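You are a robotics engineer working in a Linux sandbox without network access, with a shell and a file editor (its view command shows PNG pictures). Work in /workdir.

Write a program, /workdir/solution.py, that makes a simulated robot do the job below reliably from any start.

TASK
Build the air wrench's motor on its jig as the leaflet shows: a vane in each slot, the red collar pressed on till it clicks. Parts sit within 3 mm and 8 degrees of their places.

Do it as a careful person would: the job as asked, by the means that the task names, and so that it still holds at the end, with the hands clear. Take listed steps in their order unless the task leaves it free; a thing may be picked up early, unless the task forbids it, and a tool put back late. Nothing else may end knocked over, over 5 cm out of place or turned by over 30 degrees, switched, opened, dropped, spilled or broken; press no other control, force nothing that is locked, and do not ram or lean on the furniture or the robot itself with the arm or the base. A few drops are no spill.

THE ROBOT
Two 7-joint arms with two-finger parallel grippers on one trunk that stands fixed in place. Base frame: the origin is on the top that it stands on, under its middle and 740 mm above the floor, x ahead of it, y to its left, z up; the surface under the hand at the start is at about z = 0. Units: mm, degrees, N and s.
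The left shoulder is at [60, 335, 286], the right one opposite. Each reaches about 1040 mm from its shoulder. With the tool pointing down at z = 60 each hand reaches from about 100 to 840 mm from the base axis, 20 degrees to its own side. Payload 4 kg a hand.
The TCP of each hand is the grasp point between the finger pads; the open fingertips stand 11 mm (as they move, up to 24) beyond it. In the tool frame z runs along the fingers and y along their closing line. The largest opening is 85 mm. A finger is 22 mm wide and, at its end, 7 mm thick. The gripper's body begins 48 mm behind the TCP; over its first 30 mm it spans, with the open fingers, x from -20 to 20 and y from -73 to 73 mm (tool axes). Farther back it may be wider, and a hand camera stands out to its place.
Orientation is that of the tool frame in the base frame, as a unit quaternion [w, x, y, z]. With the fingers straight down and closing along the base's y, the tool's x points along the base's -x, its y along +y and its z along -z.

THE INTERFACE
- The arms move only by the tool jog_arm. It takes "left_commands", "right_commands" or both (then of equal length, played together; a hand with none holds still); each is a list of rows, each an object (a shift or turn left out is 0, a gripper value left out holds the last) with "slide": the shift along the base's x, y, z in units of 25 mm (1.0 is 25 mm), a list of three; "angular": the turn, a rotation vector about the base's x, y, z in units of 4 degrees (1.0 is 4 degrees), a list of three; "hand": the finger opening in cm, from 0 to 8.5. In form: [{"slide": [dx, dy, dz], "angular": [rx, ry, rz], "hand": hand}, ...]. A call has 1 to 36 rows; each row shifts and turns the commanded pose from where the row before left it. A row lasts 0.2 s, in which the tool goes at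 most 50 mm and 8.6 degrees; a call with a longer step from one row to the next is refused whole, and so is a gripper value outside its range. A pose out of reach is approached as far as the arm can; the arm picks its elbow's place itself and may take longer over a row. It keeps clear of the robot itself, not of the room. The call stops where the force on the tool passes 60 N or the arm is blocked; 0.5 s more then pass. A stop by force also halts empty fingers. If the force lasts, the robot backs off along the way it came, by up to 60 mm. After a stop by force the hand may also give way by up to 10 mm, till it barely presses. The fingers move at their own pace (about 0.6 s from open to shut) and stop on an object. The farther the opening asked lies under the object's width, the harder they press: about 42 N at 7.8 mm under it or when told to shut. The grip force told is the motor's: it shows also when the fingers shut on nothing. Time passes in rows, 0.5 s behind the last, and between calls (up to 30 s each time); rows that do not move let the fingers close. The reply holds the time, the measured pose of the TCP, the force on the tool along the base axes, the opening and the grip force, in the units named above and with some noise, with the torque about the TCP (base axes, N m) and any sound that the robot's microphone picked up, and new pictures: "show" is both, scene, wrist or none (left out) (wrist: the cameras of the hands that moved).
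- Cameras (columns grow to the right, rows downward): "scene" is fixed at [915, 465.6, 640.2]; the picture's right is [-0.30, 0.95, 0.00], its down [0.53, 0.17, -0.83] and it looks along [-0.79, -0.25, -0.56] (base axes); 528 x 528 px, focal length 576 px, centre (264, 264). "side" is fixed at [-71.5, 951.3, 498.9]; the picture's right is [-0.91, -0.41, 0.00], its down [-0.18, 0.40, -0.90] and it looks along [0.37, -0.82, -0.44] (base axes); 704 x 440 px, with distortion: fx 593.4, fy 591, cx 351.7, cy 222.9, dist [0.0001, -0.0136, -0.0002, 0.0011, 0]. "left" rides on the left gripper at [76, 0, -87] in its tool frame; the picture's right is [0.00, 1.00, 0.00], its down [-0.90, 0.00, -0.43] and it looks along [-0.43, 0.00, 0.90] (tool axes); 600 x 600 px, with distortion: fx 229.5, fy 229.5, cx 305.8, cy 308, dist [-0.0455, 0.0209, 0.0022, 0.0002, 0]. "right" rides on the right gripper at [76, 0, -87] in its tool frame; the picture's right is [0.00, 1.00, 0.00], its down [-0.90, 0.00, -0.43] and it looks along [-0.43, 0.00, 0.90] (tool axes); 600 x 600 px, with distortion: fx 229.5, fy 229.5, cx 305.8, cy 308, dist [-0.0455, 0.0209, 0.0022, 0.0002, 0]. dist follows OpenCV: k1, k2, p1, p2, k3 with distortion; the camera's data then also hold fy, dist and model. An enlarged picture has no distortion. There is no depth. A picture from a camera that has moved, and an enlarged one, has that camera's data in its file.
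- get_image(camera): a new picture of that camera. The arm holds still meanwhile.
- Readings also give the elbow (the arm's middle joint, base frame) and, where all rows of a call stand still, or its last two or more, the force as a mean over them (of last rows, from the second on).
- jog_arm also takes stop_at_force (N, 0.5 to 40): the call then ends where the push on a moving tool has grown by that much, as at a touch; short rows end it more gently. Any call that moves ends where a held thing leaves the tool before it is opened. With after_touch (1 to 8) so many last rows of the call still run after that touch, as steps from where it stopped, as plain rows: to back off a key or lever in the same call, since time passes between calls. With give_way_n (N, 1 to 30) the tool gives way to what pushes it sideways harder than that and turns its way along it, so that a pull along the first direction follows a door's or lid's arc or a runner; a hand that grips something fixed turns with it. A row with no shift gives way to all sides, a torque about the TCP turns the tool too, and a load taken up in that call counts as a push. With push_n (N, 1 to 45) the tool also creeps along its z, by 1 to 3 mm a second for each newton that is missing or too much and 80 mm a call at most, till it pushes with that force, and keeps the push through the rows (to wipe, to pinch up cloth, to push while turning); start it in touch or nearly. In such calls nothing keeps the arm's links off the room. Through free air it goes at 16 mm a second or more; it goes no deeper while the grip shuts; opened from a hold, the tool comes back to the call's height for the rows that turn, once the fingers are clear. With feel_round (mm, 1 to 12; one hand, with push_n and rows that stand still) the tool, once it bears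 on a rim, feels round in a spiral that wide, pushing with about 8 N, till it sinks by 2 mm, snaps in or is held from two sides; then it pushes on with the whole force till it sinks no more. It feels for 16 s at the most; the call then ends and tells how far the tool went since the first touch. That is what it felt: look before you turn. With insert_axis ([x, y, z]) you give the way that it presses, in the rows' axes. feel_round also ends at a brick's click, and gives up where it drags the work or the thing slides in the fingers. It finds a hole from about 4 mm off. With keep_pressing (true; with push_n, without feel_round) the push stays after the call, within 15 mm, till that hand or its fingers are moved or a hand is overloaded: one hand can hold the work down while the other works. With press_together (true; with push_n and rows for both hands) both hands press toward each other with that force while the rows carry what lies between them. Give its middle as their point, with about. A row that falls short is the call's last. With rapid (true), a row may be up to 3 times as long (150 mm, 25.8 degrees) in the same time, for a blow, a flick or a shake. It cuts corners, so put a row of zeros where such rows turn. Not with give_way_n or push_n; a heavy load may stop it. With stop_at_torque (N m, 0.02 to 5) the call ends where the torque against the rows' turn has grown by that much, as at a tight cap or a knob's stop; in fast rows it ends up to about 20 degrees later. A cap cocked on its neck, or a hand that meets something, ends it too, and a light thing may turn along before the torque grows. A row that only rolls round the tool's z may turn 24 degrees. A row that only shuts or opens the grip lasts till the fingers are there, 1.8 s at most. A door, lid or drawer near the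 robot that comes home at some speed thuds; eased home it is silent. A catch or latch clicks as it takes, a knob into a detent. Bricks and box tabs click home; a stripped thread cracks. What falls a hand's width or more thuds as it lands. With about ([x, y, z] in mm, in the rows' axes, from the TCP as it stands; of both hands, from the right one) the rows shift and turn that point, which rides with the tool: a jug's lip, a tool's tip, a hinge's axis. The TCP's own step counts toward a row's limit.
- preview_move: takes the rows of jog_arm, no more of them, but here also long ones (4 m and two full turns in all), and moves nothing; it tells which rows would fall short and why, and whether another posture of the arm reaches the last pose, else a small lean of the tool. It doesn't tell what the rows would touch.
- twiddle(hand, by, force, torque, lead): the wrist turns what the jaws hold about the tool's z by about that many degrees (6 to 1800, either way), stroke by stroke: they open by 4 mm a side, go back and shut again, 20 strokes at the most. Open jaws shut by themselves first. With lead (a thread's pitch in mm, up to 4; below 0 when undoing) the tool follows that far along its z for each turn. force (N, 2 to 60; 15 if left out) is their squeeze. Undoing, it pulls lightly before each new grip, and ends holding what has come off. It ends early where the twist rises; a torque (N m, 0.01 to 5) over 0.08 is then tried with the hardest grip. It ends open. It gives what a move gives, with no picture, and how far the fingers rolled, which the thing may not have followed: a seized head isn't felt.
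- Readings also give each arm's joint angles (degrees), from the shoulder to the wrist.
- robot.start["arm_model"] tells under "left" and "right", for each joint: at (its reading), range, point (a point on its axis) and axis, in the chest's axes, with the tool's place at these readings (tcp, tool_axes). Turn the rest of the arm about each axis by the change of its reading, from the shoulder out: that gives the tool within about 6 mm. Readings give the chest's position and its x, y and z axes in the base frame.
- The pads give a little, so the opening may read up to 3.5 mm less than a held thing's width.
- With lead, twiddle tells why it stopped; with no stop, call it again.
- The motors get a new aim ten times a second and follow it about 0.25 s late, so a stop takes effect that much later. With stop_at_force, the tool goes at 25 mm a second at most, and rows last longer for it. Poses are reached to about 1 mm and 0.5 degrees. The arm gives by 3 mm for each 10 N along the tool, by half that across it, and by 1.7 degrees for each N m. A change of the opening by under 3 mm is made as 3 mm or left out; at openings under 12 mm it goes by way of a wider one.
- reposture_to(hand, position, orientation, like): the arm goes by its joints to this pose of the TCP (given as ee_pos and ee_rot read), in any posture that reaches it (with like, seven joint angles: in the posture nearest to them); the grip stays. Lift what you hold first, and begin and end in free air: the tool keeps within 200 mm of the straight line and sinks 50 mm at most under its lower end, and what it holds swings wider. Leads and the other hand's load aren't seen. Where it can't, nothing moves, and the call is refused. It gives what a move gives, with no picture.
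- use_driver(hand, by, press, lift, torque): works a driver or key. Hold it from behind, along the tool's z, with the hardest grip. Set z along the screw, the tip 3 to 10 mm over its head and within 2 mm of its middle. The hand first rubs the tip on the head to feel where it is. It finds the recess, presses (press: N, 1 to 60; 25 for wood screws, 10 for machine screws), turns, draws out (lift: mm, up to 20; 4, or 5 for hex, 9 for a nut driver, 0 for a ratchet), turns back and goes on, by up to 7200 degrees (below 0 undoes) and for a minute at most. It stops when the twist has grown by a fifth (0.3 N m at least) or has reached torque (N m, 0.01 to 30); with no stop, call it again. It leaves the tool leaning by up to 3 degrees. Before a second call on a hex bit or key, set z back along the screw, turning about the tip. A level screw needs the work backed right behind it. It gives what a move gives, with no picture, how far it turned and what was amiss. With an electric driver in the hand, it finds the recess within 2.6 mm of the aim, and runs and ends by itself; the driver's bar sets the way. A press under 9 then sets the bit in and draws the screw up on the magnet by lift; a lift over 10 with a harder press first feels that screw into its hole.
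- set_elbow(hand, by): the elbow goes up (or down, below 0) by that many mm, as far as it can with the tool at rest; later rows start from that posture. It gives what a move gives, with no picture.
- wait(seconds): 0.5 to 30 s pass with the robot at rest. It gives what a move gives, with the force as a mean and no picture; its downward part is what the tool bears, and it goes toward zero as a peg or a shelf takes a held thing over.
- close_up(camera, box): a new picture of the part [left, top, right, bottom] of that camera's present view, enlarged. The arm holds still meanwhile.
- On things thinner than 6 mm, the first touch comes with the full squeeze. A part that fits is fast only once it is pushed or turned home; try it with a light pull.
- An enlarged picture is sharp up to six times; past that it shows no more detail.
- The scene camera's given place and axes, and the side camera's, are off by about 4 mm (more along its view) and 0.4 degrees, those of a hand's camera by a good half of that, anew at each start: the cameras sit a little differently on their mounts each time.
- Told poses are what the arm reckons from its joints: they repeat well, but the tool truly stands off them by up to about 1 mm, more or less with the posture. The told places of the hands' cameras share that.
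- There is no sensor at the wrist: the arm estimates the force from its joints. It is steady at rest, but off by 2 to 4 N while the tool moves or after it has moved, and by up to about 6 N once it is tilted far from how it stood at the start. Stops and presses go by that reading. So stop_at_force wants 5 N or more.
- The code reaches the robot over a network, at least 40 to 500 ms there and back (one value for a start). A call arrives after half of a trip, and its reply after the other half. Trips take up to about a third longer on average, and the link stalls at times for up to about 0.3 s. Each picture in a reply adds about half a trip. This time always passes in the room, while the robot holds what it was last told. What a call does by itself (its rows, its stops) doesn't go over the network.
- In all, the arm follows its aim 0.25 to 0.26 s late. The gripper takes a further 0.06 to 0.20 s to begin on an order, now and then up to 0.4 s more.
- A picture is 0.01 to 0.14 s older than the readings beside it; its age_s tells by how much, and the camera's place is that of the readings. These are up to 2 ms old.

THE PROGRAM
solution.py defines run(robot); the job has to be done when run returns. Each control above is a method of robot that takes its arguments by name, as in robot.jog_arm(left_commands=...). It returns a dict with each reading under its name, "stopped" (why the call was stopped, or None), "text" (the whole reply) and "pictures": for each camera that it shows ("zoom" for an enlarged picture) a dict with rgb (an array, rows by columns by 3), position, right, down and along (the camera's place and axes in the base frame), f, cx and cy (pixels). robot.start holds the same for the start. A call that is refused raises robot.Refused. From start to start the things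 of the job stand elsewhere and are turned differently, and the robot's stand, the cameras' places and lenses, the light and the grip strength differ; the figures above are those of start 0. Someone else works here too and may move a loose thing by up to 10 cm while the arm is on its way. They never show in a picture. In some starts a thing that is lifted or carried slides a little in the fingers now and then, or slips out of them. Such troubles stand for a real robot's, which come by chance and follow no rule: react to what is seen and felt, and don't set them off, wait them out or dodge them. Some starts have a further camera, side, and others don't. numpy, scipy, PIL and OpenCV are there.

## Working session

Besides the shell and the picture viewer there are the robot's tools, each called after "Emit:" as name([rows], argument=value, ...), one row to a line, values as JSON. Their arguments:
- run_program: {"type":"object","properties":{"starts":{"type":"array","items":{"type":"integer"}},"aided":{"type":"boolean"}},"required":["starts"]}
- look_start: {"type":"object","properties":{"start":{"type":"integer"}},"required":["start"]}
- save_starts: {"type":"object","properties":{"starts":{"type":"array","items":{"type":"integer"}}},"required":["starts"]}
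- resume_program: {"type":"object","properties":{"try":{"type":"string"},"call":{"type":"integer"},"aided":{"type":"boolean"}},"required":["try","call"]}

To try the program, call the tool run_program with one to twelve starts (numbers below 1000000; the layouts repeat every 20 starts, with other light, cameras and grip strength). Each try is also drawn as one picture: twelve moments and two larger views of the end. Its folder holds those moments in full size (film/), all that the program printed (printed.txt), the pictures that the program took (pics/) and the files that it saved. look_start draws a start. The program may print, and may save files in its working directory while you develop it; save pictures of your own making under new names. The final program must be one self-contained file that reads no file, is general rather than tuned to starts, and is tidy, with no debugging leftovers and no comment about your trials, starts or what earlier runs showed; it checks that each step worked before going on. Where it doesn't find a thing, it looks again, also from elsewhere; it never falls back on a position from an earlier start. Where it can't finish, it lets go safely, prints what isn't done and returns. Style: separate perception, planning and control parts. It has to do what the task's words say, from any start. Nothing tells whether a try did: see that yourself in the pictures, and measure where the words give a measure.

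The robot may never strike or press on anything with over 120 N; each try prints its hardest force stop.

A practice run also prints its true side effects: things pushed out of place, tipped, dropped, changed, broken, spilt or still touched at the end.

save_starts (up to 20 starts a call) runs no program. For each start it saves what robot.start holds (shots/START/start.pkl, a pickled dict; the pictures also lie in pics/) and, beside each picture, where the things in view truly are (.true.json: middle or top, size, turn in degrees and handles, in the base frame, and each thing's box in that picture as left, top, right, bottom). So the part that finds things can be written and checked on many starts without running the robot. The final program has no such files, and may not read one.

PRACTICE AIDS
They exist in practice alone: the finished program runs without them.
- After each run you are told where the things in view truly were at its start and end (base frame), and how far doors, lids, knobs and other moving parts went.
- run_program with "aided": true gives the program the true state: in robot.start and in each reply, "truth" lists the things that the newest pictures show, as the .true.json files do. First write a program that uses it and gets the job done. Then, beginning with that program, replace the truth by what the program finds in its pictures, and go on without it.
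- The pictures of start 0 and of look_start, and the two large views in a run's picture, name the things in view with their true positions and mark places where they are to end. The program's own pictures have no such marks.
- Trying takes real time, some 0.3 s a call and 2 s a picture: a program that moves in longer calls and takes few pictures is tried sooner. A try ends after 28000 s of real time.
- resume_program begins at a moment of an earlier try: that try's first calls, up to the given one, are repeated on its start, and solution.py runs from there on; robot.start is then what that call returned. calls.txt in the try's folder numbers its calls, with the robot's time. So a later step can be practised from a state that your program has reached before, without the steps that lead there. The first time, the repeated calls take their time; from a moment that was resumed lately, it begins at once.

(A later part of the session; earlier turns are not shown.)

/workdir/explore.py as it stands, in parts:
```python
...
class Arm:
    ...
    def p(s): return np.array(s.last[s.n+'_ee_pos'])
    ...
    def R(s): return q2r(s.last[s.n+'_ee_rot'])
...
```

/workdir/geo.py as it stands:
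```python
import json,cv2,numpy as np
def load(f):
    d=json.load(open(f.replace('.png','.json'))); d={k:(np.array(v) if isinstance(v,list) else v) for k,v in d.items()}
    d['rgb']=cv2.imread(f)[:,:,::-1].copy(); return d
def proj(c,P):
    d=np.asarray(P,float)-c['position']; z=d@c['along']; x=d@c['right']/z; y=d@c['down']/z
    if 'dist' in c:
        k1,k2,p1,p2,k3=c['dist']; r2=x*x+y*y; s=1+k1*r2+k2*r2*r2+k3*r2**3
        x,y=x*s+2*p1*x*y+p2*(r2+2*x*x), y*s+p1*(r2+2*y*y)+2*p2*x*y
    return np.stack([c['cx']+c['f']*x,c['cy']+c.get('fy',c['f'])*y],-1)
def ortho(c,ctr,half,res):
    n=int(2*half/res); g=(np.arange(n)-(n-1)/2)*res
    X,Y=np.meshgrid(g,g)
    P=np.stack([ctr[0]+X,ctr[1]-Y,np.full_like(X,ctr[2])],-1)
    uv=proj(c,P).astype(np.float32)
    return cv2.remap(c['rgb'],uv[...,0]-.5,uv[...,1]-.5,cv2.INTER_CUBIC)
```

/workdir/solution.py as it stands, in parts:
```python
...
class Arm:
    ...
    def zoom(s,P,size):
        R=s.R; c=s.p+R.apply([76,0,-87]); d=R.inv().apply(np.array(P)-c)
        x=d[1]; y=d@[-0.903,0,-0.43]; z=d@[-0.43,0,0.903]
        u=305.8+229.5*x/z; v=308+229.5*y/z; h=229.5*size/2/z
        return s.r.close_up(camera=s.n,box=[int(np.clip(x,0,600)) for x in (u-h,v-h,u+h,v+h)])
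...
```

View /workdir/v/a.png

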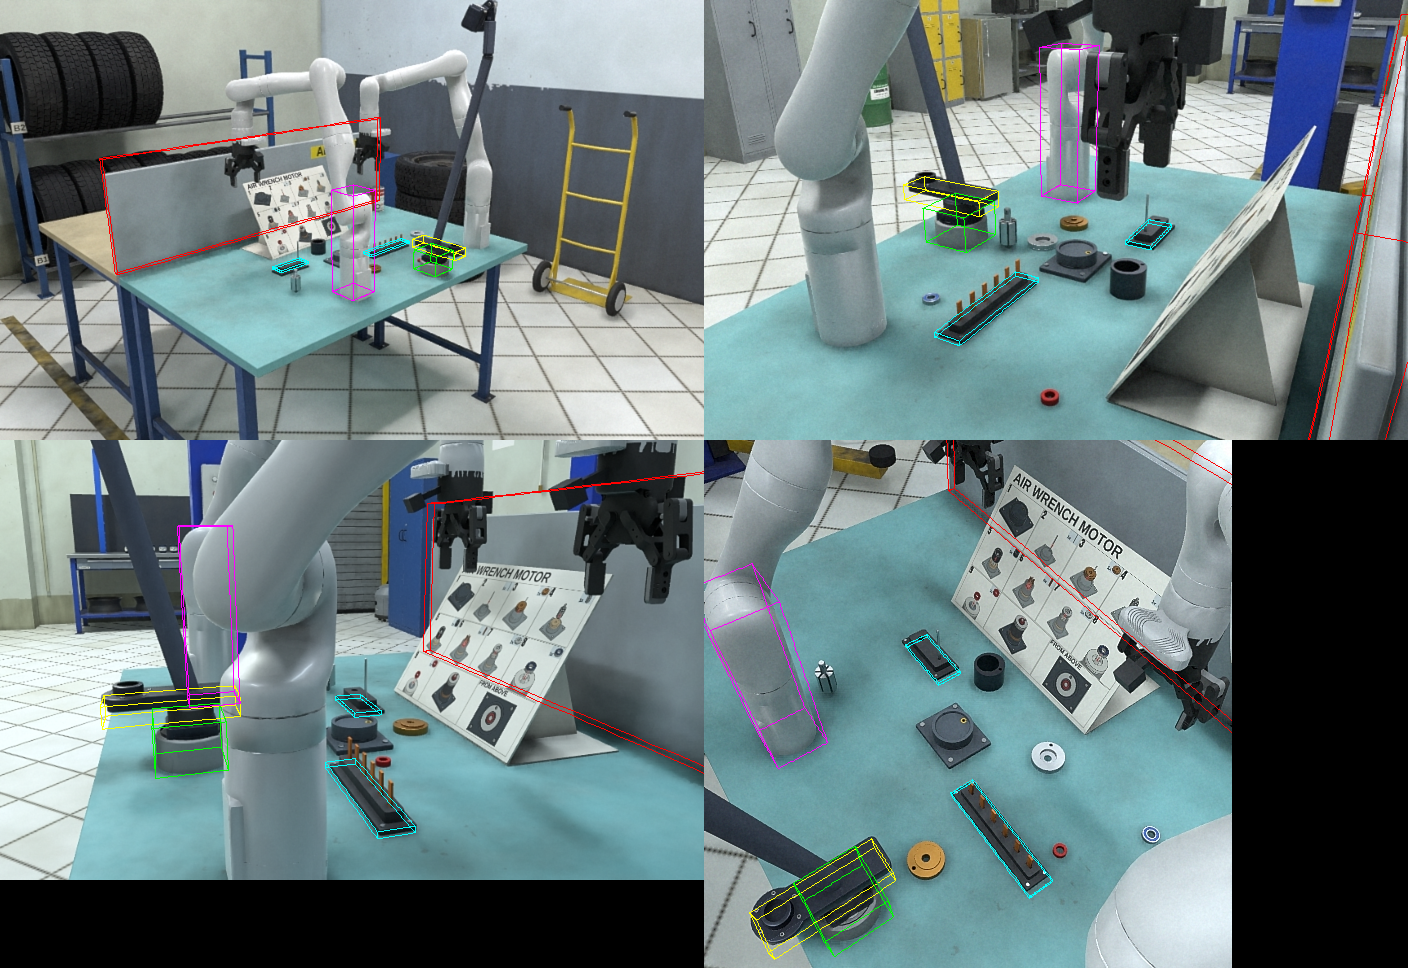

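```bash
cd /workdir
cat > /tmp/e.py <<'E'
import sys,glob; sys.path.insert(0,'/workdir')
from geo import *
from collections import defaultdict
S=defaultdict(list); a=np.linspace(0,2*np.pi,24,endpoint=False)
def ring(p,r,z): return np.stack([p[0]+r*np.cos(a),p[1]+r*np.sin(a),z+0*a],-1)
for s in range(20):
    T={}
    for f in glob.glob(f'shots/{s}/pics/*.true.json'):
        for t in json.load(open(f))['things']: T[t['name']]=t
    d=T['long dowel']; y=np.radians(d['yaw']+90); R=np.array([[np.cos(y),-np.sin(y)],[np.sin(y),np.cos(y)]]); J=np.array(d['centre'][:2])-R@[70,150]
    for cam in('left','right'):
        c=load(f'shots/{s}/pics/000_{cam}.png'); im=c['rgb'].astype(float)
        m=(im[...,1]>1.15*im[...,0])&(im[...,1]>70); m[340:]=0; ref=np.median(im[m],0); S['ref'].append(ref)
        def add(k,P):
            uv=proj(c,P).astype(int)
            if uv.min()<0 or uv[:,0].max()>599 or uv[:,1].max()>340: return
            S[k]+=list(im[uv[:,1],uv[:,0]]/ref)
        S['table']+=list(im[m][::200]/ref)
        for n,r,z in[('bronze end plate',16,14),('alloy end plate',19,12),('motor cylinder',26,47),('rotor bearing',10,8),('snap collar',8.5,9),('slotted rotor',13,55)]:
            if T[n]['tilt']==0: add(n,ring(T[n]['centre'],r,z))
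        add('jig',ring(J,14,30)); add('stand',ring(J+R@[70,180],10,25)); add('rack',ring(J+R@[-45,-195],8,22))
        L=T['leaflet']; add('leaf',ring([L['centre'][0]-92,L['centre'][1]],1,5))
for k,v in S.items():
    v=np.array(v)
    if k=='ref': print(k,np.percentile(v,[0,50,100],0).round()); continue
    l=np.log(v+.03); F=np.stack([l[:,1],l[:,0]-l[:,1],l[:,2]-l[:,1]],-1)
    print(f'{k:18s}',len(v),' | '.join(n+' '+str(np.percentile(F[:,i],[2,15,50,85,98]).round(2)) for i,n in enumerate(['G','R-G','B-G'])))
E
python3 /tmp/e.py
```

```text
ref [[105. 147. 145.]
 [127. 178. 178.]
 [167. 233. 233.]]
table              29981 G [-0.41 -0.08  0.03  0.1   0.15] | R-G [-0.05 -0.02 -0.    0.02  0.06] | B-G [-0.02 -0.01  0.    0.01  0.02]
bronze end plate   432 G [-0.69 -0.34 -0.13  0.06  0.19] | R-G [0.47 0.59 0.63 0.66 0.73] | B-G [-0.92 -0.69 -0.65 -0.59 -0.48]
motor cylinder     432 G [-1.84 -1.19 -0.85 -0.52 -0.17] | R-G [-0.14  0.05  0.21  0.26  0.28] | B-G [0.01 0.05 0.07 0.1  0.13]
rotor bearing      696 G [-0.97 -0.51 -0.2   0.11  0.33] | R-G [-0.09  0.    0.13  0.22  0.26] | B-G [-0.01  0.03  0.2   0.42  0.54]
slotted rotor      480 G [-1.6  -0.65 -0.04  0.32  0.43] | R-G [-0.08  0.09  0.25  0.29  0.33] | B-G [-0.04 -0.01  0.    0.02  0.06]
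jig                744 G [-0.48 -0.42 -0.35 -0.29 -0.27] | R-G [0.19 0.2  0.22 0.23 0.25] | B-G [0.04 0.06 0.07 0.08 0.09]
stand              648 G [-0.79 -0.7  -0.6  -0.52 -0.34] | R-G [0.02 0.24 0.27 0.29 0.31] | B-G [-0.    0.01  0.02  0.03  0.05]
leaf               936 G [-0.3   0.01  0.16  0.22  0.25] | R-G [0.05 0.25 0.3  0.31 0.33] | B-G [-0.06 -0.06 -0.05 -0.03 -0.  ]
alloy end plate    504 G [0.1  0.23 0.3  0.39 0.43] | R-G [0.26 0.28 0.31 0.33 0.37] | B-G [-0.04 -0.02  0.    0.02  0.03]
snap collar        672 G [-1.74 -1.   -0.76 -0.33 -0.07] | R-G [0.03 0.5  1.09 1.37 1.64] | B-G [-0.06 -0.04 -0.02  0.    0.02]
rack               480 G [-1.15 -0.88 -0.75 -0.6  -0.52] | R-G [0.24 0.27 0.29 0.64 0.78] | B-G [-0.75 -0.33  0.01  0.03  0.04]
```

```bash
cd /workdir
mkdir -p src dev; cat > src/10_head.py <<'E'
"""Builds the air wrench's motor on its jig, in the order of the leaflet.

The file has four parts: geometry (what the things are like), perception (where they
are), planning (how to take and carry them) and control (the moves and the job itself).
Units are mm, degrees and N. A pose is a 4 x 4 matrix.
"""
from dataclasses import dataclass, field
from functools import cached_property

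import cv2
import numpy as np
from scipy.optimize import least_squares
from scipy.spatial.transform import Rotation


# ======================================================================================
# Geometry
# ======================================================================================

def shift(x=0.0, y=0.0, z=0.0):
    pose = np.eye(4)
    pose[:3, 3] = x, y, z
    return pose


def screw(motion):
    """The pose for a shift and a rotation vector, six numbers in all."""
    pose = shift(*motion[:3])
    pose[:3, :3] = cv2.Rodrigues(np.radians(np.asarray(motion[3:], float)))[0]
    return pose


def turn(x=0.0, y=0.0, z=0.0):
    return screw([0, 0, 0, x, y, z])


def upright(position, yaw=0.0):
    return shift(*position) @ turn(z=yaw)


def inverse(pose):
    result = np.eye(4)
    result[:3, :3] = pose[:3, :3].T
    result[:3, 3] = -pose[:3, :3].T @ pose[:3, 3]
    return result


def moved(pose, points):
    return np.asarray(points, float) @ pose[:3, :3].T + pose[:3, 3]


def origin(pose):
    return pose[:3, 3].copy()


def rotation_vector(pose):
    return Rotation.from_matrix(pose[:3, :3]).as_rotvec(degrees=True)


def bearing_of(vector):
    return np.degrees(np.arctan2(vector[1], vector[0]))


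def heading(pose):
    """The turn about the vertical, told by the pose's y axis."""
    return bearing_of(pose[:3, 1]) - 90.0


def tilt_of(pose):
    return np.degrees(np.arccos(np.clip(pose[2, 2], -1, 1)))


def direction(angle):
    return np.array([np.cos(np.radians(angle)), np.sin(np.radians(angle)), 0.0])


def wrapped(angle, period=360.0):
    return (angle + period / 2) % period - period / 2


def length(vector):
    return float(np.linalg.norm(vector))


def apart(first, second):
    """The distance between two poses' origins."""
    return length(first[:3, 3] - second[:3, 3])


def angle_between(first, second):
    return length(rotation_vector(first @ inverse(second)))


# A part's origin is the middle of its underside, z is its axis and x points to its dowel
# hole, along a slot (rotor) or along its width (vane). The jig's origin is on the bench.
JIG_FLOOR = 30.0
JIG_RIM = 33.6
PIN_OFFSET = 23.0       # from the motor's axis to the dowel
BORE_OFFSET = -3.5      # from the motor's axis to that of the cylinder's bore
ROTOR_SHOULDER = 55.5   # the top of the slotted body, above the rotor's lower end
ROTOR_STUB = 12.0
VANE_RADIUS = 11.6      # from the motor's axis to a vane's middle
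SLOT_ANGLES = (30, -30, 90, -90, 150, -150)
POCKET_FLOOR = 8.0      # where the vanes stand in their rack and the dowel in its stand
RACK_TOP = 22.0
RACK_POCKETS = (-75, -45, -15, 15, 45, 75)
STAND_TOP = 25.0
STAND_POCKET = -30.0


@dataclass(frozen=True)
class Kind:
    name: str
    height: float
    width: float     # between the fingers
    tips: float      # height of the fingertips on the part when it is held
    seat: float      # height of its underside in the built motor
    period: float    # the turn about its axis after which it looks the same; 0 if round
    bulk: tuple      # cylinders that contain it: radius, bottom, top


DOWEL = Kind("dowel", 92, 5, 72, 15.0, 0, ((2.5, 0, 92),))
BRONZE = Kind("bronze end plate", 15, 58, 5.2, 30.0, 360, ((29, 0, 12), (24, 12, 15)))
ROTOR = Kind("rotor", 80, 12, 61, 33.0, 60, ((6, 0, 80), (16.5, ROTOR_STUB, ROTOR_SHOULDER)))
CYLINDER = Kind("cylinder", 47, 58, 25, 42.0, 360, ((29, 0, 47),))
VANE = Kind("vane", 43, 3, 34, 45.0, 180, ((5, 0, 43),))
ALLOY = Kind("alloy end plate", 12, 58, 2.8, 89.0, 360, ((29, 0, 12),))
BEARING = Kind("bearing", 8, 28, 2.8, 93.0, 0, ((14, 0, 8),))
COLLAR = Kind("collar", 9, 22, 2.8, 101.0, 0, ((11, 0, 9),))
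E
cat > src/20_view.py <<'E'


# ======================================================================================
# Perception: pictures
# ======================================================================================

class View:
    """One picture, with its camera's pose and lens."""

    def __init__(self, picture, correction, mat=None):
        self.rgb = np.asarray(picture["rgb"])
        left, _, right = np.linalg.svd(np.column_stack([picture[k] for k in ("right", "down", "along")]))
        self.told = shift(*picture["position"])
        self.told[:3, :3] = left @ right
        self.pose = self.told @ correction
        self.focal = np.array([picture["f"], picture.get("fy", picture["f"])])
        self.centre = np.array([picture["cx"], picture["cy"]])
        self.lens = picture.get("dist")
        self.mat = self._mat_colour() if mat is None else mat

    def _mat_colour(self):
        """The colour of the bench's teal mat, against which all others are judged."""
        pixels = self.rgb[::3, ::3].reshape(-1, 3).astype(float)
        teal = (pixels[:, 1] > 1.15 * pixels[:, 0]) & (pixels[:, 1] > 60) & (pixels[:, 2] < 1.25 * pixels[:, 1])
        if teal.sum() < 50:
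            return np.array([125.0, 175.0, 175.0])
        pixels = pixels[teal]
        return np.median(pixels[pixels[:, 1] >= np.percentile(pixels[:, 1], 30)], axis=0)

    def project(self, points, pose=None):
        pose = self.pose if pose is None else pose
        local = (np.asarray(points, float) - pose[:3, 3]) @ pose[:3, :3]
        flat = local[..., :2] / np.maximum(local[..., 2:], 1e-3)
        if self.lens is not None:
            k1, k2, p1, p2, k3 = self.lens
            x, y = np.clip(flat[..., 0], -3, 3), np.clip(flat[..., 1], -3, 3)
            r2 = x * x + y * y
            scale = 1 + r2 * (k1 + r2 * (k2 + r2 * k3))
            flat = np.stack([x * scale + 2 * p1 * x * y + p2 * (r2 + 2 * x * x),
                             y * scale + 2 * p2 * x * y + p1 * (r2 + 2 * y * y)], axis=-1)
        return flat * self.focal + self.centre

    def shows(self, pixels, margin=2):
        rows, columns = self.rgb.shape[:2]
        return np.all((pixels > margin) & (pixels < [columns - margin, rows - margin]), axis=-1)

    def pixels_per_mm(self, point):
        return self.focal[0] / max(1.0, (np.asarray(point) - origin(self.pose)) @ self.pose[:3, 2])

    @staticmethod
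    def sample(image, pixels):
        """The image's values at pixel positions of any shape."""
        flat = np.clip(pixels.reshape(-1, 2) - 0.5, -9, 9000).astype(np.float32)
        padded = np.resize(flat, (len(flat) // 512 + 1, 512, 2))
        values = cv2.remap(image, padded, None, cv2.INTER_LINEAR, borderMode=cv2.BORDER_REPLICATE)
        return values.reshape(-1, *image.shape[2:])[:len(flat)].reshape(*pixels.shape[:-1], *image.shape[2:])

    @cached_property
    def tones(self):
        """The picture for finding edges: smoothed, with its dark range stretched."""
        return cv2.GaussianBlur(np.sqrt(self.rgb / self.mat).astype(np.float32), (0, 0), 0.8)

    @cached_property
    def colours(self):
        """For each named colour, how much each pixel looks like it (0 to 1)."""
        ratio = np.log(cv2.GaussianBlur(self.rgb.astype(np.float32), (0, 0), 0.6) / self.mat + 0.03)
        light = ratio[..., 1]
        red, blue = ratio[..., 0] - light, ratio[..., 2] - light

        def ramp(value, zero, one):
            return np.clip((value - zero) / (one - zero), 0, 1).astype(np.float32)

        grey = ramp(red, 0.09, 0.17) * ramp(red, 0.55, 0.42) * ramp(abs(blue - 0.03), 0.2, 0.12)
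        return {
            "mat": ramp(abs(red), 0.15, 0.08) * ramp(abs(blue), 0.09, 0.04) * ramp(light, -1.0, -0.6),
            "grey": grey,
            "bright": grey * ramp(light, -0.15, 0.1),
            "slate": grey * ramp(light, -0.05, -0.2) * ramp(blue, 0.01, 0.04),
            "dark": ramp(light, -0.3, -0.5) * ramp(red, 0.55, 0.42) * np.maximum(grey, ramp(light, -0.7, -1.0)),
            "paper": ramp(red, 0.12, 0.2) * ramp(red, 0.55, 0.45) * ramp(blue, 0.0, -0.025) * ramp(blue, -0.25, -0.15)
                     * ramp(light, -0.6, -0.3),
            "orange": ramp(red, 0.3, 0.5) * ramp(blue, -0.15, -0.35),
            "yellow": ramp(red, 0.25, 0.35) * ramp(red, 0.75, 0.6) * ramp(blue, -0.2, -0.5),
            "red": ramp(red, 0.55, 0.85) * ramp(blue, -0.28, -0.14),
            "blue": ramp(blue, 0.13, 0.3),
        }
E
cat > src/22_edges.py <<'E'


# ======================================================================================
# Perception: exact poses, from edges in enlarged pictures
# ======================================================================================

class Outline:
    """Points on the edges of a thing, with the edges' directions, in the thing's frame."""

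    def __init__(self, points, tangents):
        self.points, self.tangents = np.asarray(points, float), np.asarray(tangents, float)

    def __add__(self, other):
        return Outline(np.vstack([self.points, other.points]), np.vstack([self.tangents, other.tangents]))

    def at(self, pose):
        return Outline(moved(pose, self.points), self.tangents @ pose[:3, :3].T)

    def around(self, angles):
        copies = [self.at(turn(z=angle)) for angle in angles]
        return sum(copies[1:], copies[0])

    def in_picture(self, view, pose, camera=None):
        """Pixel positions and unit normals."""
        pixels = view.project(moved(pose, self.points), camera)
        along = view.project(moved(pose, self.points + 0.05 * self.tangents), camera) - pixels
        along /= np.linalg.norm(along, axis=1, keepdims=True) + 1e-12
        return pixels, np.stack([along[:, 1], -along[:, 0]], axis=1)


def circle(radius, z, x=0.0, y=0.0, count=60, span=(0, 360)):
    angles = np.radians(span[0] + (np.arange(count) + 0.5) * (span[1] - span[0]) / count)
    cos, sin, zero = np.cos(angles), np.sin(angles), np.zeros(count)
    return Outline(np.stack([x + radius * cos, y + radius * sin, zero + z], axis=1), np.stack([-sin, cos, zero], axis=1))


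def line(start, end, count=8):
    start, end = np.array(start, float), np.array(end, float)
    steps = (np.arange(count)[:, None] + 0.5) / count
    return Outline(start + steps * (end - start), np.tile((end - start) / length(end - start), (count, 1)))


def rectangle(half_x, half_y, z, inset=0.5, counts=(10, 4)):
    return (line((inset - half_x, -half_y, z), (half_x - inset, -half_y, z), counts[0])
            + line((half_x, inset - half_y, z), (half_x, half_y - inset, z), counts[1])).around((0, 180))


def rotor_sectors():
    gap = 2.3
    root, rim = np.sqrt(8.0 ** 2 - gap ** 2), np.sqrt(15.4 ** 2 - gap ** 2)
    return (line((root, gap, ROTOR_SHOULDER), (rim, gap, ROTOR_SHOULDER), 7)
            + line((rim, -gap, ROTOR_SHOULDER), (root, -gap, ROTOR_SHOULDER), 7)
            + circle(16.2, ROTOR_SHOULDER, count=7, span=(11, 49))).around(range(0, 360, 60))


# For each thing: the edges that tell where it is, and those that tell how it is turned.
JIG_RINGS = circle(30.8, JIG_RIM) + circle(35.9, JIG_RIM)
JIG_KEY = circle(3.1, JIG_FLOOR, PIN_OFFSET, count=20) + circle(4.75, JIG_FLOOR, PIN_OFFSET, count=24)
JIG_BOLTS = (circle(4.0, 13.1, 35, 45, 12) + circle(4.0, 13.1, -35, 45, 12)).around((0, 180))
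RINGS = {
    DOWEL: circle(1.55, 92, count=24),
    BRONZE: circle(28.7, 12, count=90) + circle(6.7, 15, count=30),
    ROTOR: circle(4.6, 80, count=30) + circle(16.2, ROTOR_SHOULDER),
    CYLINDER: circle(28.8, 47, count=90),
    VANE: rectangle(5, 1.5, 43),
    ALLOY: circle(28.7, 12, count=90) + circle(14.8, 12, count=40),
    BEARING: circle(11.1, 8) + circle(8.1, 8) + circle(13.2, 8),
    COLLAR: circle(10.9, 8.5) + circle(7.0, 9),
}
KEYS = {
    BRONZE: circle(3.3, 12, PIN_OFFSET, count=24) + circle(20.2, 15, BORE_OFFSET, count=40),
    ROTOR: rotor_sectors(),
    CYLINDER: circle(3.4, 47, PIN_OFFSET, count=24) + circle(21.1, 47, BORE_OFFSET),
    ALLOY: circle(3.3, 12, PIN_OFFSET, count=24),
}


def outline_of(kind):
    return RINGS[kind] + KEYS[kind] if kind in KEYS else RINGS[kind]


def edge_offsets(view, pixels, normals, window):
    """How far along each normal the clearest edge lies (pixels), and how clear it is (0 to 1)."""
    steps = np.arange(-np.ceil(window) - 1, np.ceil(window) + 1.1, 0.5)
    sideways = np.stack([-normals[:, 1], normals[:, 0]], axis=1)
    spots = pixels[:, None] + steps[:, None] * normals[:, None]
    profile = sum(View.sample(view.tones, spots + k * sideways[:, None]) for k in (-2, -1, 0, 1, 2)) / 5
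    slope = np.linalg.norm(np.gradient(profile, 0.5, axis=1), axis=-1)
    peaks = (slope[:, 1:-1] >= slope[:, :-2]) & (slope[:, 1:-1] > slope[:, 2:])
    best = 1 + np.argmax(peaks * slope[:, 1:-1] * np.exp(-0.7 * (steps[1:-1] / window) ** 2), axis=1)
    rows = np.arange(len(best))
    before, peak, after = slope[rows, best - 1], slope[rows, best], slope[rows, best + 1]
    offsets = steps[best] + np.clip(0.25 * (before - after) / (before - 2 * peak + after - 1e-9), -0.5, 0.5)
    return offsets, np.clip((peak - 0.006) / 0.02, 0, 1) * view.shows(pixels) * peaks.any(axis=1)


def edge_scores(view, outline, pose, slides, blur):
    """How well the outline lies on edges (0 to 1) when the pose is slid by each of the slides."""
    scale = view.pixels_per_mm(moved(pose, outline.points[0]))
    gx, gy = (cv2.Sobel(view.tones, cv2.CV_32F, *order) / 8 for order in ((1, 0), (0, 1)))
    strength = np.sqrt((gx * gx + gy * gy).sum(-1))
    gain = (np.clip((strength - 0.005) / 0.04, 0, 1) / (strength + 1e-6) ** 2)[..., None]
    tensor = gain * np.stack([(gx * gx).sum(-1), 2 * (gx * gy).sum(-1), (gy * gy).sum(-1)], axis=-1)
    sigma = max(1.0, blur * scale)
    tensor = cv2.GaussianBlur(tensor.astype(np.float32), (0, 0), sigma) * max(1.0, sigma / 1.5)
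    scores = []
    for slid in slides:
        turned, shifts = slid
        _, normals = outline.in_picture(view, turned)
        pixels = view.project(moved(turned, outline.points)[None] + shifts[:, None])
        across = np.stack([normals[:, 0] ** 2, normals[:, 0] * normals[:, 1], normals[:, 1] ** 2], axis=1)
        response = np.clip((View.sample(tensor, pixels) * (2 * across - [1, 0, 1])).sum(-1), 0, 1)
        scores.append((response * view.shows(pixels)).mean(axis=1))
    return np.array(scores)


def search_edges(view, outline, pose, reach, turns=(0,), step=0.5):
    """The pose within reach of the given one, in its own plane, where the outline fits best."""
    ticks = np.arange(-reach, reach + 1e-6, step) if reach else np.zeros(1)
    shifts = np.array([(x, y, 0) for x in ticks for y in ticks]) @ pose[:3, :3].T
    turned = [pose @ turn(z=angle) for angle in turns]
    scores = edge_scores(view, outline, pose, [(each, shifts) for each in turned], 0.6 * step)
    best_turn, best_shift = np.unravel_index(scores.argmax(), scores.shape)
    return shift(*shifts[best_shift]) @ turned[best_turn]


FLAT = (5, 5, 0, 0, 0, 10)    # how freely a fit may shift (mm) and turn (degrees) a thing
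ROUND = (5, 5, 0, 0, 0, 0)


def fit_edges(view, outline, pose, freedom=FLAT, windows=(1.0, 0.6, 0.4, 0.4)):
    """Fits the outline to the picture. Gives the pose and the share of the outline that is on edges."""
    freedom = np.array(freedom, float)
    free = freedom > 0
    scale = view.pixels_per_mm(moved(pose, outline.points[0]))
    motion = np.zeros(6)

    def posed(values):
        motion[free] = values
        return pose @ screw(motion)

    values = np.zeros(free.sum())
    for window in windows:
        pixels, normals = outline.in_picture(view, posed(values))
        offsets, weights = edge_offsets(view, pixels, normals, max(2.0, window * scale))
        edges = pixels + offsets[:, None] * normals

        def errors(trial):
            misses = ((view.project(moved(posed(trial), outline.points)) - edges) * normals).sum(1) / scale
            return np.concatenate([weights * misses / 0.12, trial / freedom[free]])

        values = least_squares(errors, values, loss="soft_l1", max_nfev=12).x
    return posed(values), support(view, outline, posed(values))


def support(view, outline, pose, tolerance=0.35):
    """The share of the outline that lies on edges of the picture."""
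    scale = view.pixels_per_mm(moved(pose, outline.points[0]))
    offsets, weights = edge_offsets(view, *outline.in_picture(view, pose), max(2.0, tolerance * scale))
    return float(np.mean(np.minimum(1, 2 * weights) * (abs(offsets) < max(1.0, tolerance * scale))))


def measure(view, rings, key, guess, reach, turns=(0,)):
    """Finds a thing's exact pose near the guess. Gives the pose and how well it fits (0 to 1)."""
    pose = search_edges(view, rings, guess, reach)
    if key is None:
        return fit_edges(view, rings, pose, ROUND)
    pose, _ = fit_edges(view, rings, pose, ROUND, (1.0, 0.6))
    pose = search_edges(view, key, pose, 0, turns)
    pose, _ = fit_edges(view, rings + key, pose)
    return pose, min(support(view, rings, pose), support(view, key, pose))


def measure_part(view, kind, guess, reach, any_turn=True):
    if kind is VANE:
        return fit_edges(view, RINGS[VANE], search_edges(view, RINGS[VANE], guess, reach, range(-6, 7, 3), 0.25))
    turns = np.arange(0, kind.period, 1.5) if any_turn else np.arange(-6, 7, 1.5)
    return measure(view, RINGS[kind], KEYS.get(kind), guess, reach, turns)


def measure_jig(view, guess, reach):
    return measure(view, JIG_RINGS, JIG_KEY + JIG_BOLTS, guess, reach, np.r_[-12:13, 168:193])


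def calibrate(views, jigs):
    """The correction to a hand camera's told pose, and the jig's pose, from several views of the jig.

    jigs holds the jig's pose as each view on its own shows it.
    """
    outline = JIG_RINGS + JIG_KEY + JIG_BOLTS
    poses = [fit_edges(view, outline, jig, (5, 5, 3, 0.4, 0.4, 5))[0] for view, jig in zip(views, jigs)]
    edges = []
    for view, pose in zip(views, poses):
        pixels, normals = outline.in_picture(view, pose)
        offsets, weights = edge_offsets(view, pixels, normals, 2.5)
        edges.append((pixels + offsets[:, None] * normals, normals, weights))
    start = upright([*np.mean([origin(jig) for jig in jigs], axis=0)[:2], 0], heading(jigs[0]))

    def unpack(values):
        return screw(values[:6]), start @ screw([values[6], values[7], 0, 0, 0, values[8]])

    def errors(values):
        correction, jig = unpack(values)
        points, strays = moved(jig, outline.points), values[9:].reshape(-1, 6)
        terms = [values[:3] / 3.0, values[3:6] / 0.3, (strays / [0.3, 0.3, 0.3, 0.04, 0.04, 0.04]).ravel()]
        for view, (pixels, normals, weights), stray in zip(views, edges, strays):
            misses = ((view.project(points, view.told @ correction @ screw(stray)) - pixels) * normals).sum(1)
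            terms.append(np.sign(misses) * np.sqrt(2 * np.hypot(1, weights * misses / 0.7) - 2) * 0.5)
        return np.concatenate(terms)

    return unpack(least_squares(errors, np.zeros(9 + 6 * len(views)), max_nfev=25).x)
E
cat > build.py <<'E'
import glob,sys
text=''.join(open(f).read() for f in sorted(glob.glob('/workdir/src/*.py')))
open('/workdir/lib.py','w').write(text)
for extra in sys.argv[1:]: text+='\n\n'+open(f'/workdir/dev/{extra}.py').read()
compile(text,'solution.py','exec'); open('/workdir/solution.py','w').write(text)
E
cat > dev/tools.py <<'E'
import sys,json,glob,time; sys.path.insert(0,'/workdir')
from lib import *
np.set_printoptions(precision=2,suppress=True,linewidth=170)
def pic(f):
    d=json.load(open(f.replace('.png','.json'))); d['rgb']=cv2.imread(f)[:,:,::-1].copy(); return d
def draw(view,outline,pose,im=None,col=(0,255,0)):
    im=view.rgb[:,:,::-1].copy() if im is None else im
    for p in outline.in_picture(view,pose)[0]: cv2.circle(im,tuple(np.round((p-.5)*8).astype(int)),8,col,-1,cv2.LINE_AA,3)
    return im
def sheet(ims,cols,size=400,out='/workdir/v/a.png'):
    ims=[cv2.resize(i,(size,size),interpolation=cv2.INTER_AREA) for i in ims]; ims+=[ims[0]*0]*(-len(ims)%cols)
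    cv2.imwrite(out,np.vstack([np.hstack(ims[i:i+cols]) for i in range(0,len(ims),cols)]))
def truth(s):
    T={}
    for f in glob.glob(f'/workdir/shots/{s%20}/pics/*.true.json'):
        for t in json.load(open(f))['things']: T[t['name']]=t
    d=T['long dowel']; jig=upright([*d['centre'][:2],0],d['yaw']+90)@shift(-70,-150)
    return T,jig
E
python3 build.py; cat > /tmp/t1.py <<'E'
import sys; sys.path.insert(0,'/workdir/dev')
from tools import *
fs=sorted(glob.glob('runs/006*/pics/*zoom.png'))[9:]
V=[View(pic(f),np.eye(4),np.array([125,175,175.])) for f in fs]
t=time.time(); J=[measure_jig(v,upright((291,156,0),184),9) for v in V]; print(time.time()-t)
for j,q in J: print(origin(j),round(heading(j),2),round(q,2))
for idx in (range(10),(0,2,3,6),(1,4,5,8),(0,2,4),(1,3,7,9),(5,7,9)):
    t=time.time(); C,jig=calibrate([V[i] for i in idx],[J[i][0] for i in idx]); print(origin(C),rotation_vector(C),origin(jig),round(heading(jig),2),round(time.time()-t,1))
fs=sorted(glob.glob('runs/003*/pics/*zoom.png')); ims=[]
for i,k,p in [(0,BRONZE,(252,486,0)),(1,BRONZE,(252,486,0)),(12,CYLINDER,(403,177,0)),(13,CYLINDER,(403,177,0)),(16,ALLOY,(368,-44,0)),(17,ALLOY,(368,-44,0)),(19,COLLAR,(150,-83,0)),(8,BEARING,(185,331,0)),(5,DOWEL,(365,410,8)),(15,VANE,(250,20,8)),(-1,ROTOR,(231,447,0)),(-2,ROTOR,(231,447,0))]:
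    f=fs[i] if i>=0 else sorted(glob.glob('runs/006*/pics/*zoom.png'))[2-i]
    v=View(pic(f),np.eye(4),np.array([125,175,175.])); t=time.time(); P,q=measure_part(v,k,upright(p,90),6); print(k.name,origin(P),round(heading(P),1),round(q,2),round(time.time()-t,2)); ims.append(draw(v,outline_of(k),P))
sheet(ims,4,400)
E
python3 /tmp/t1.py
```

```text
1.0348637104034424
[296.19 158.98   0.  ] 0.1 0.87
[294.29 157.59   0.  ] 0.14 0.89
[292.6  159.33   0.  ] 0.11 0.87
[292.83 161.46   0.  ] 0.11 1.0
[295.53 162.42   0.  ] 0.07 0.99
[295.28 162.17   0.  ] -0.0 0.93
[293.24 161.49   0.  ] 0.16 1.0
[292.46 158.96   0.  ] -0.0 0.89
[294.87 157.28   0.  ] -0.03 0.96
[296.96 158.93   0.  ] 0.02 0.93
[ 1.82 -2.19 -0.51] [-0.12 -0.12 -0.01] [294.82 160.02   0.  ] 0.03 0.5
[ 1.51 -2.01 -0.45] [-0.12 -0.04 -0.09] [294.54 160.17   0.  ] 0.19 0.1
[ 1.94 -2.13 -0.56] [-0.09 -0.13  0.07] [294.98 159.81   0.  ] -0.08 0.1
[ 1.74 -1.9  -0.38] [-0.08 -0.07 -0.05] [294.73 160.22   0.  ] 0.1 0.1
[ 1.77 -2.38 -0.58] [-0.14 -0.14  0.02] [294.7  160.07   0.  ] -0.01 0.1
[ 1.64 -2.33 -0.39] [-0.16 -0.09 -0.06] [294.87 160.01   0.  ] 0.04 0.1
bronze end plate [254.87 485.94   0.  ] -147.4 0.65 0.12
bronze end plate [252.41 486.19   0.  ] -147.3 0.53 0.11
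cylinder [402.28 175.27   0.  ] -159.2 0.98 0.11
cylinder [402.54 174.78   0.  ] -160.6 0.84 0.11
alloy end plate [369.23 -45.03   0.  ] -23.7 1.0 0.1
alloy end plate [369.01 -45.38   0.  ] -23.8 0.71 0.11
collar [149.65 -81.37   0.  ] 90.0 0.98 0.05
bearing [186.69 328.29   0.  ] 90.0 0.84 0.06
dowel [365.93 409.44   8.  ] 90.0 1.0 0.04
vane [250.78  20.61   8.  ] 89.6 1.0 0.07
rotor [231.72 450.19   0.  ] -246.1 0.81 0.09
rotor [231.29 449.87   0.  ] -246.1 0.88 0.09
```

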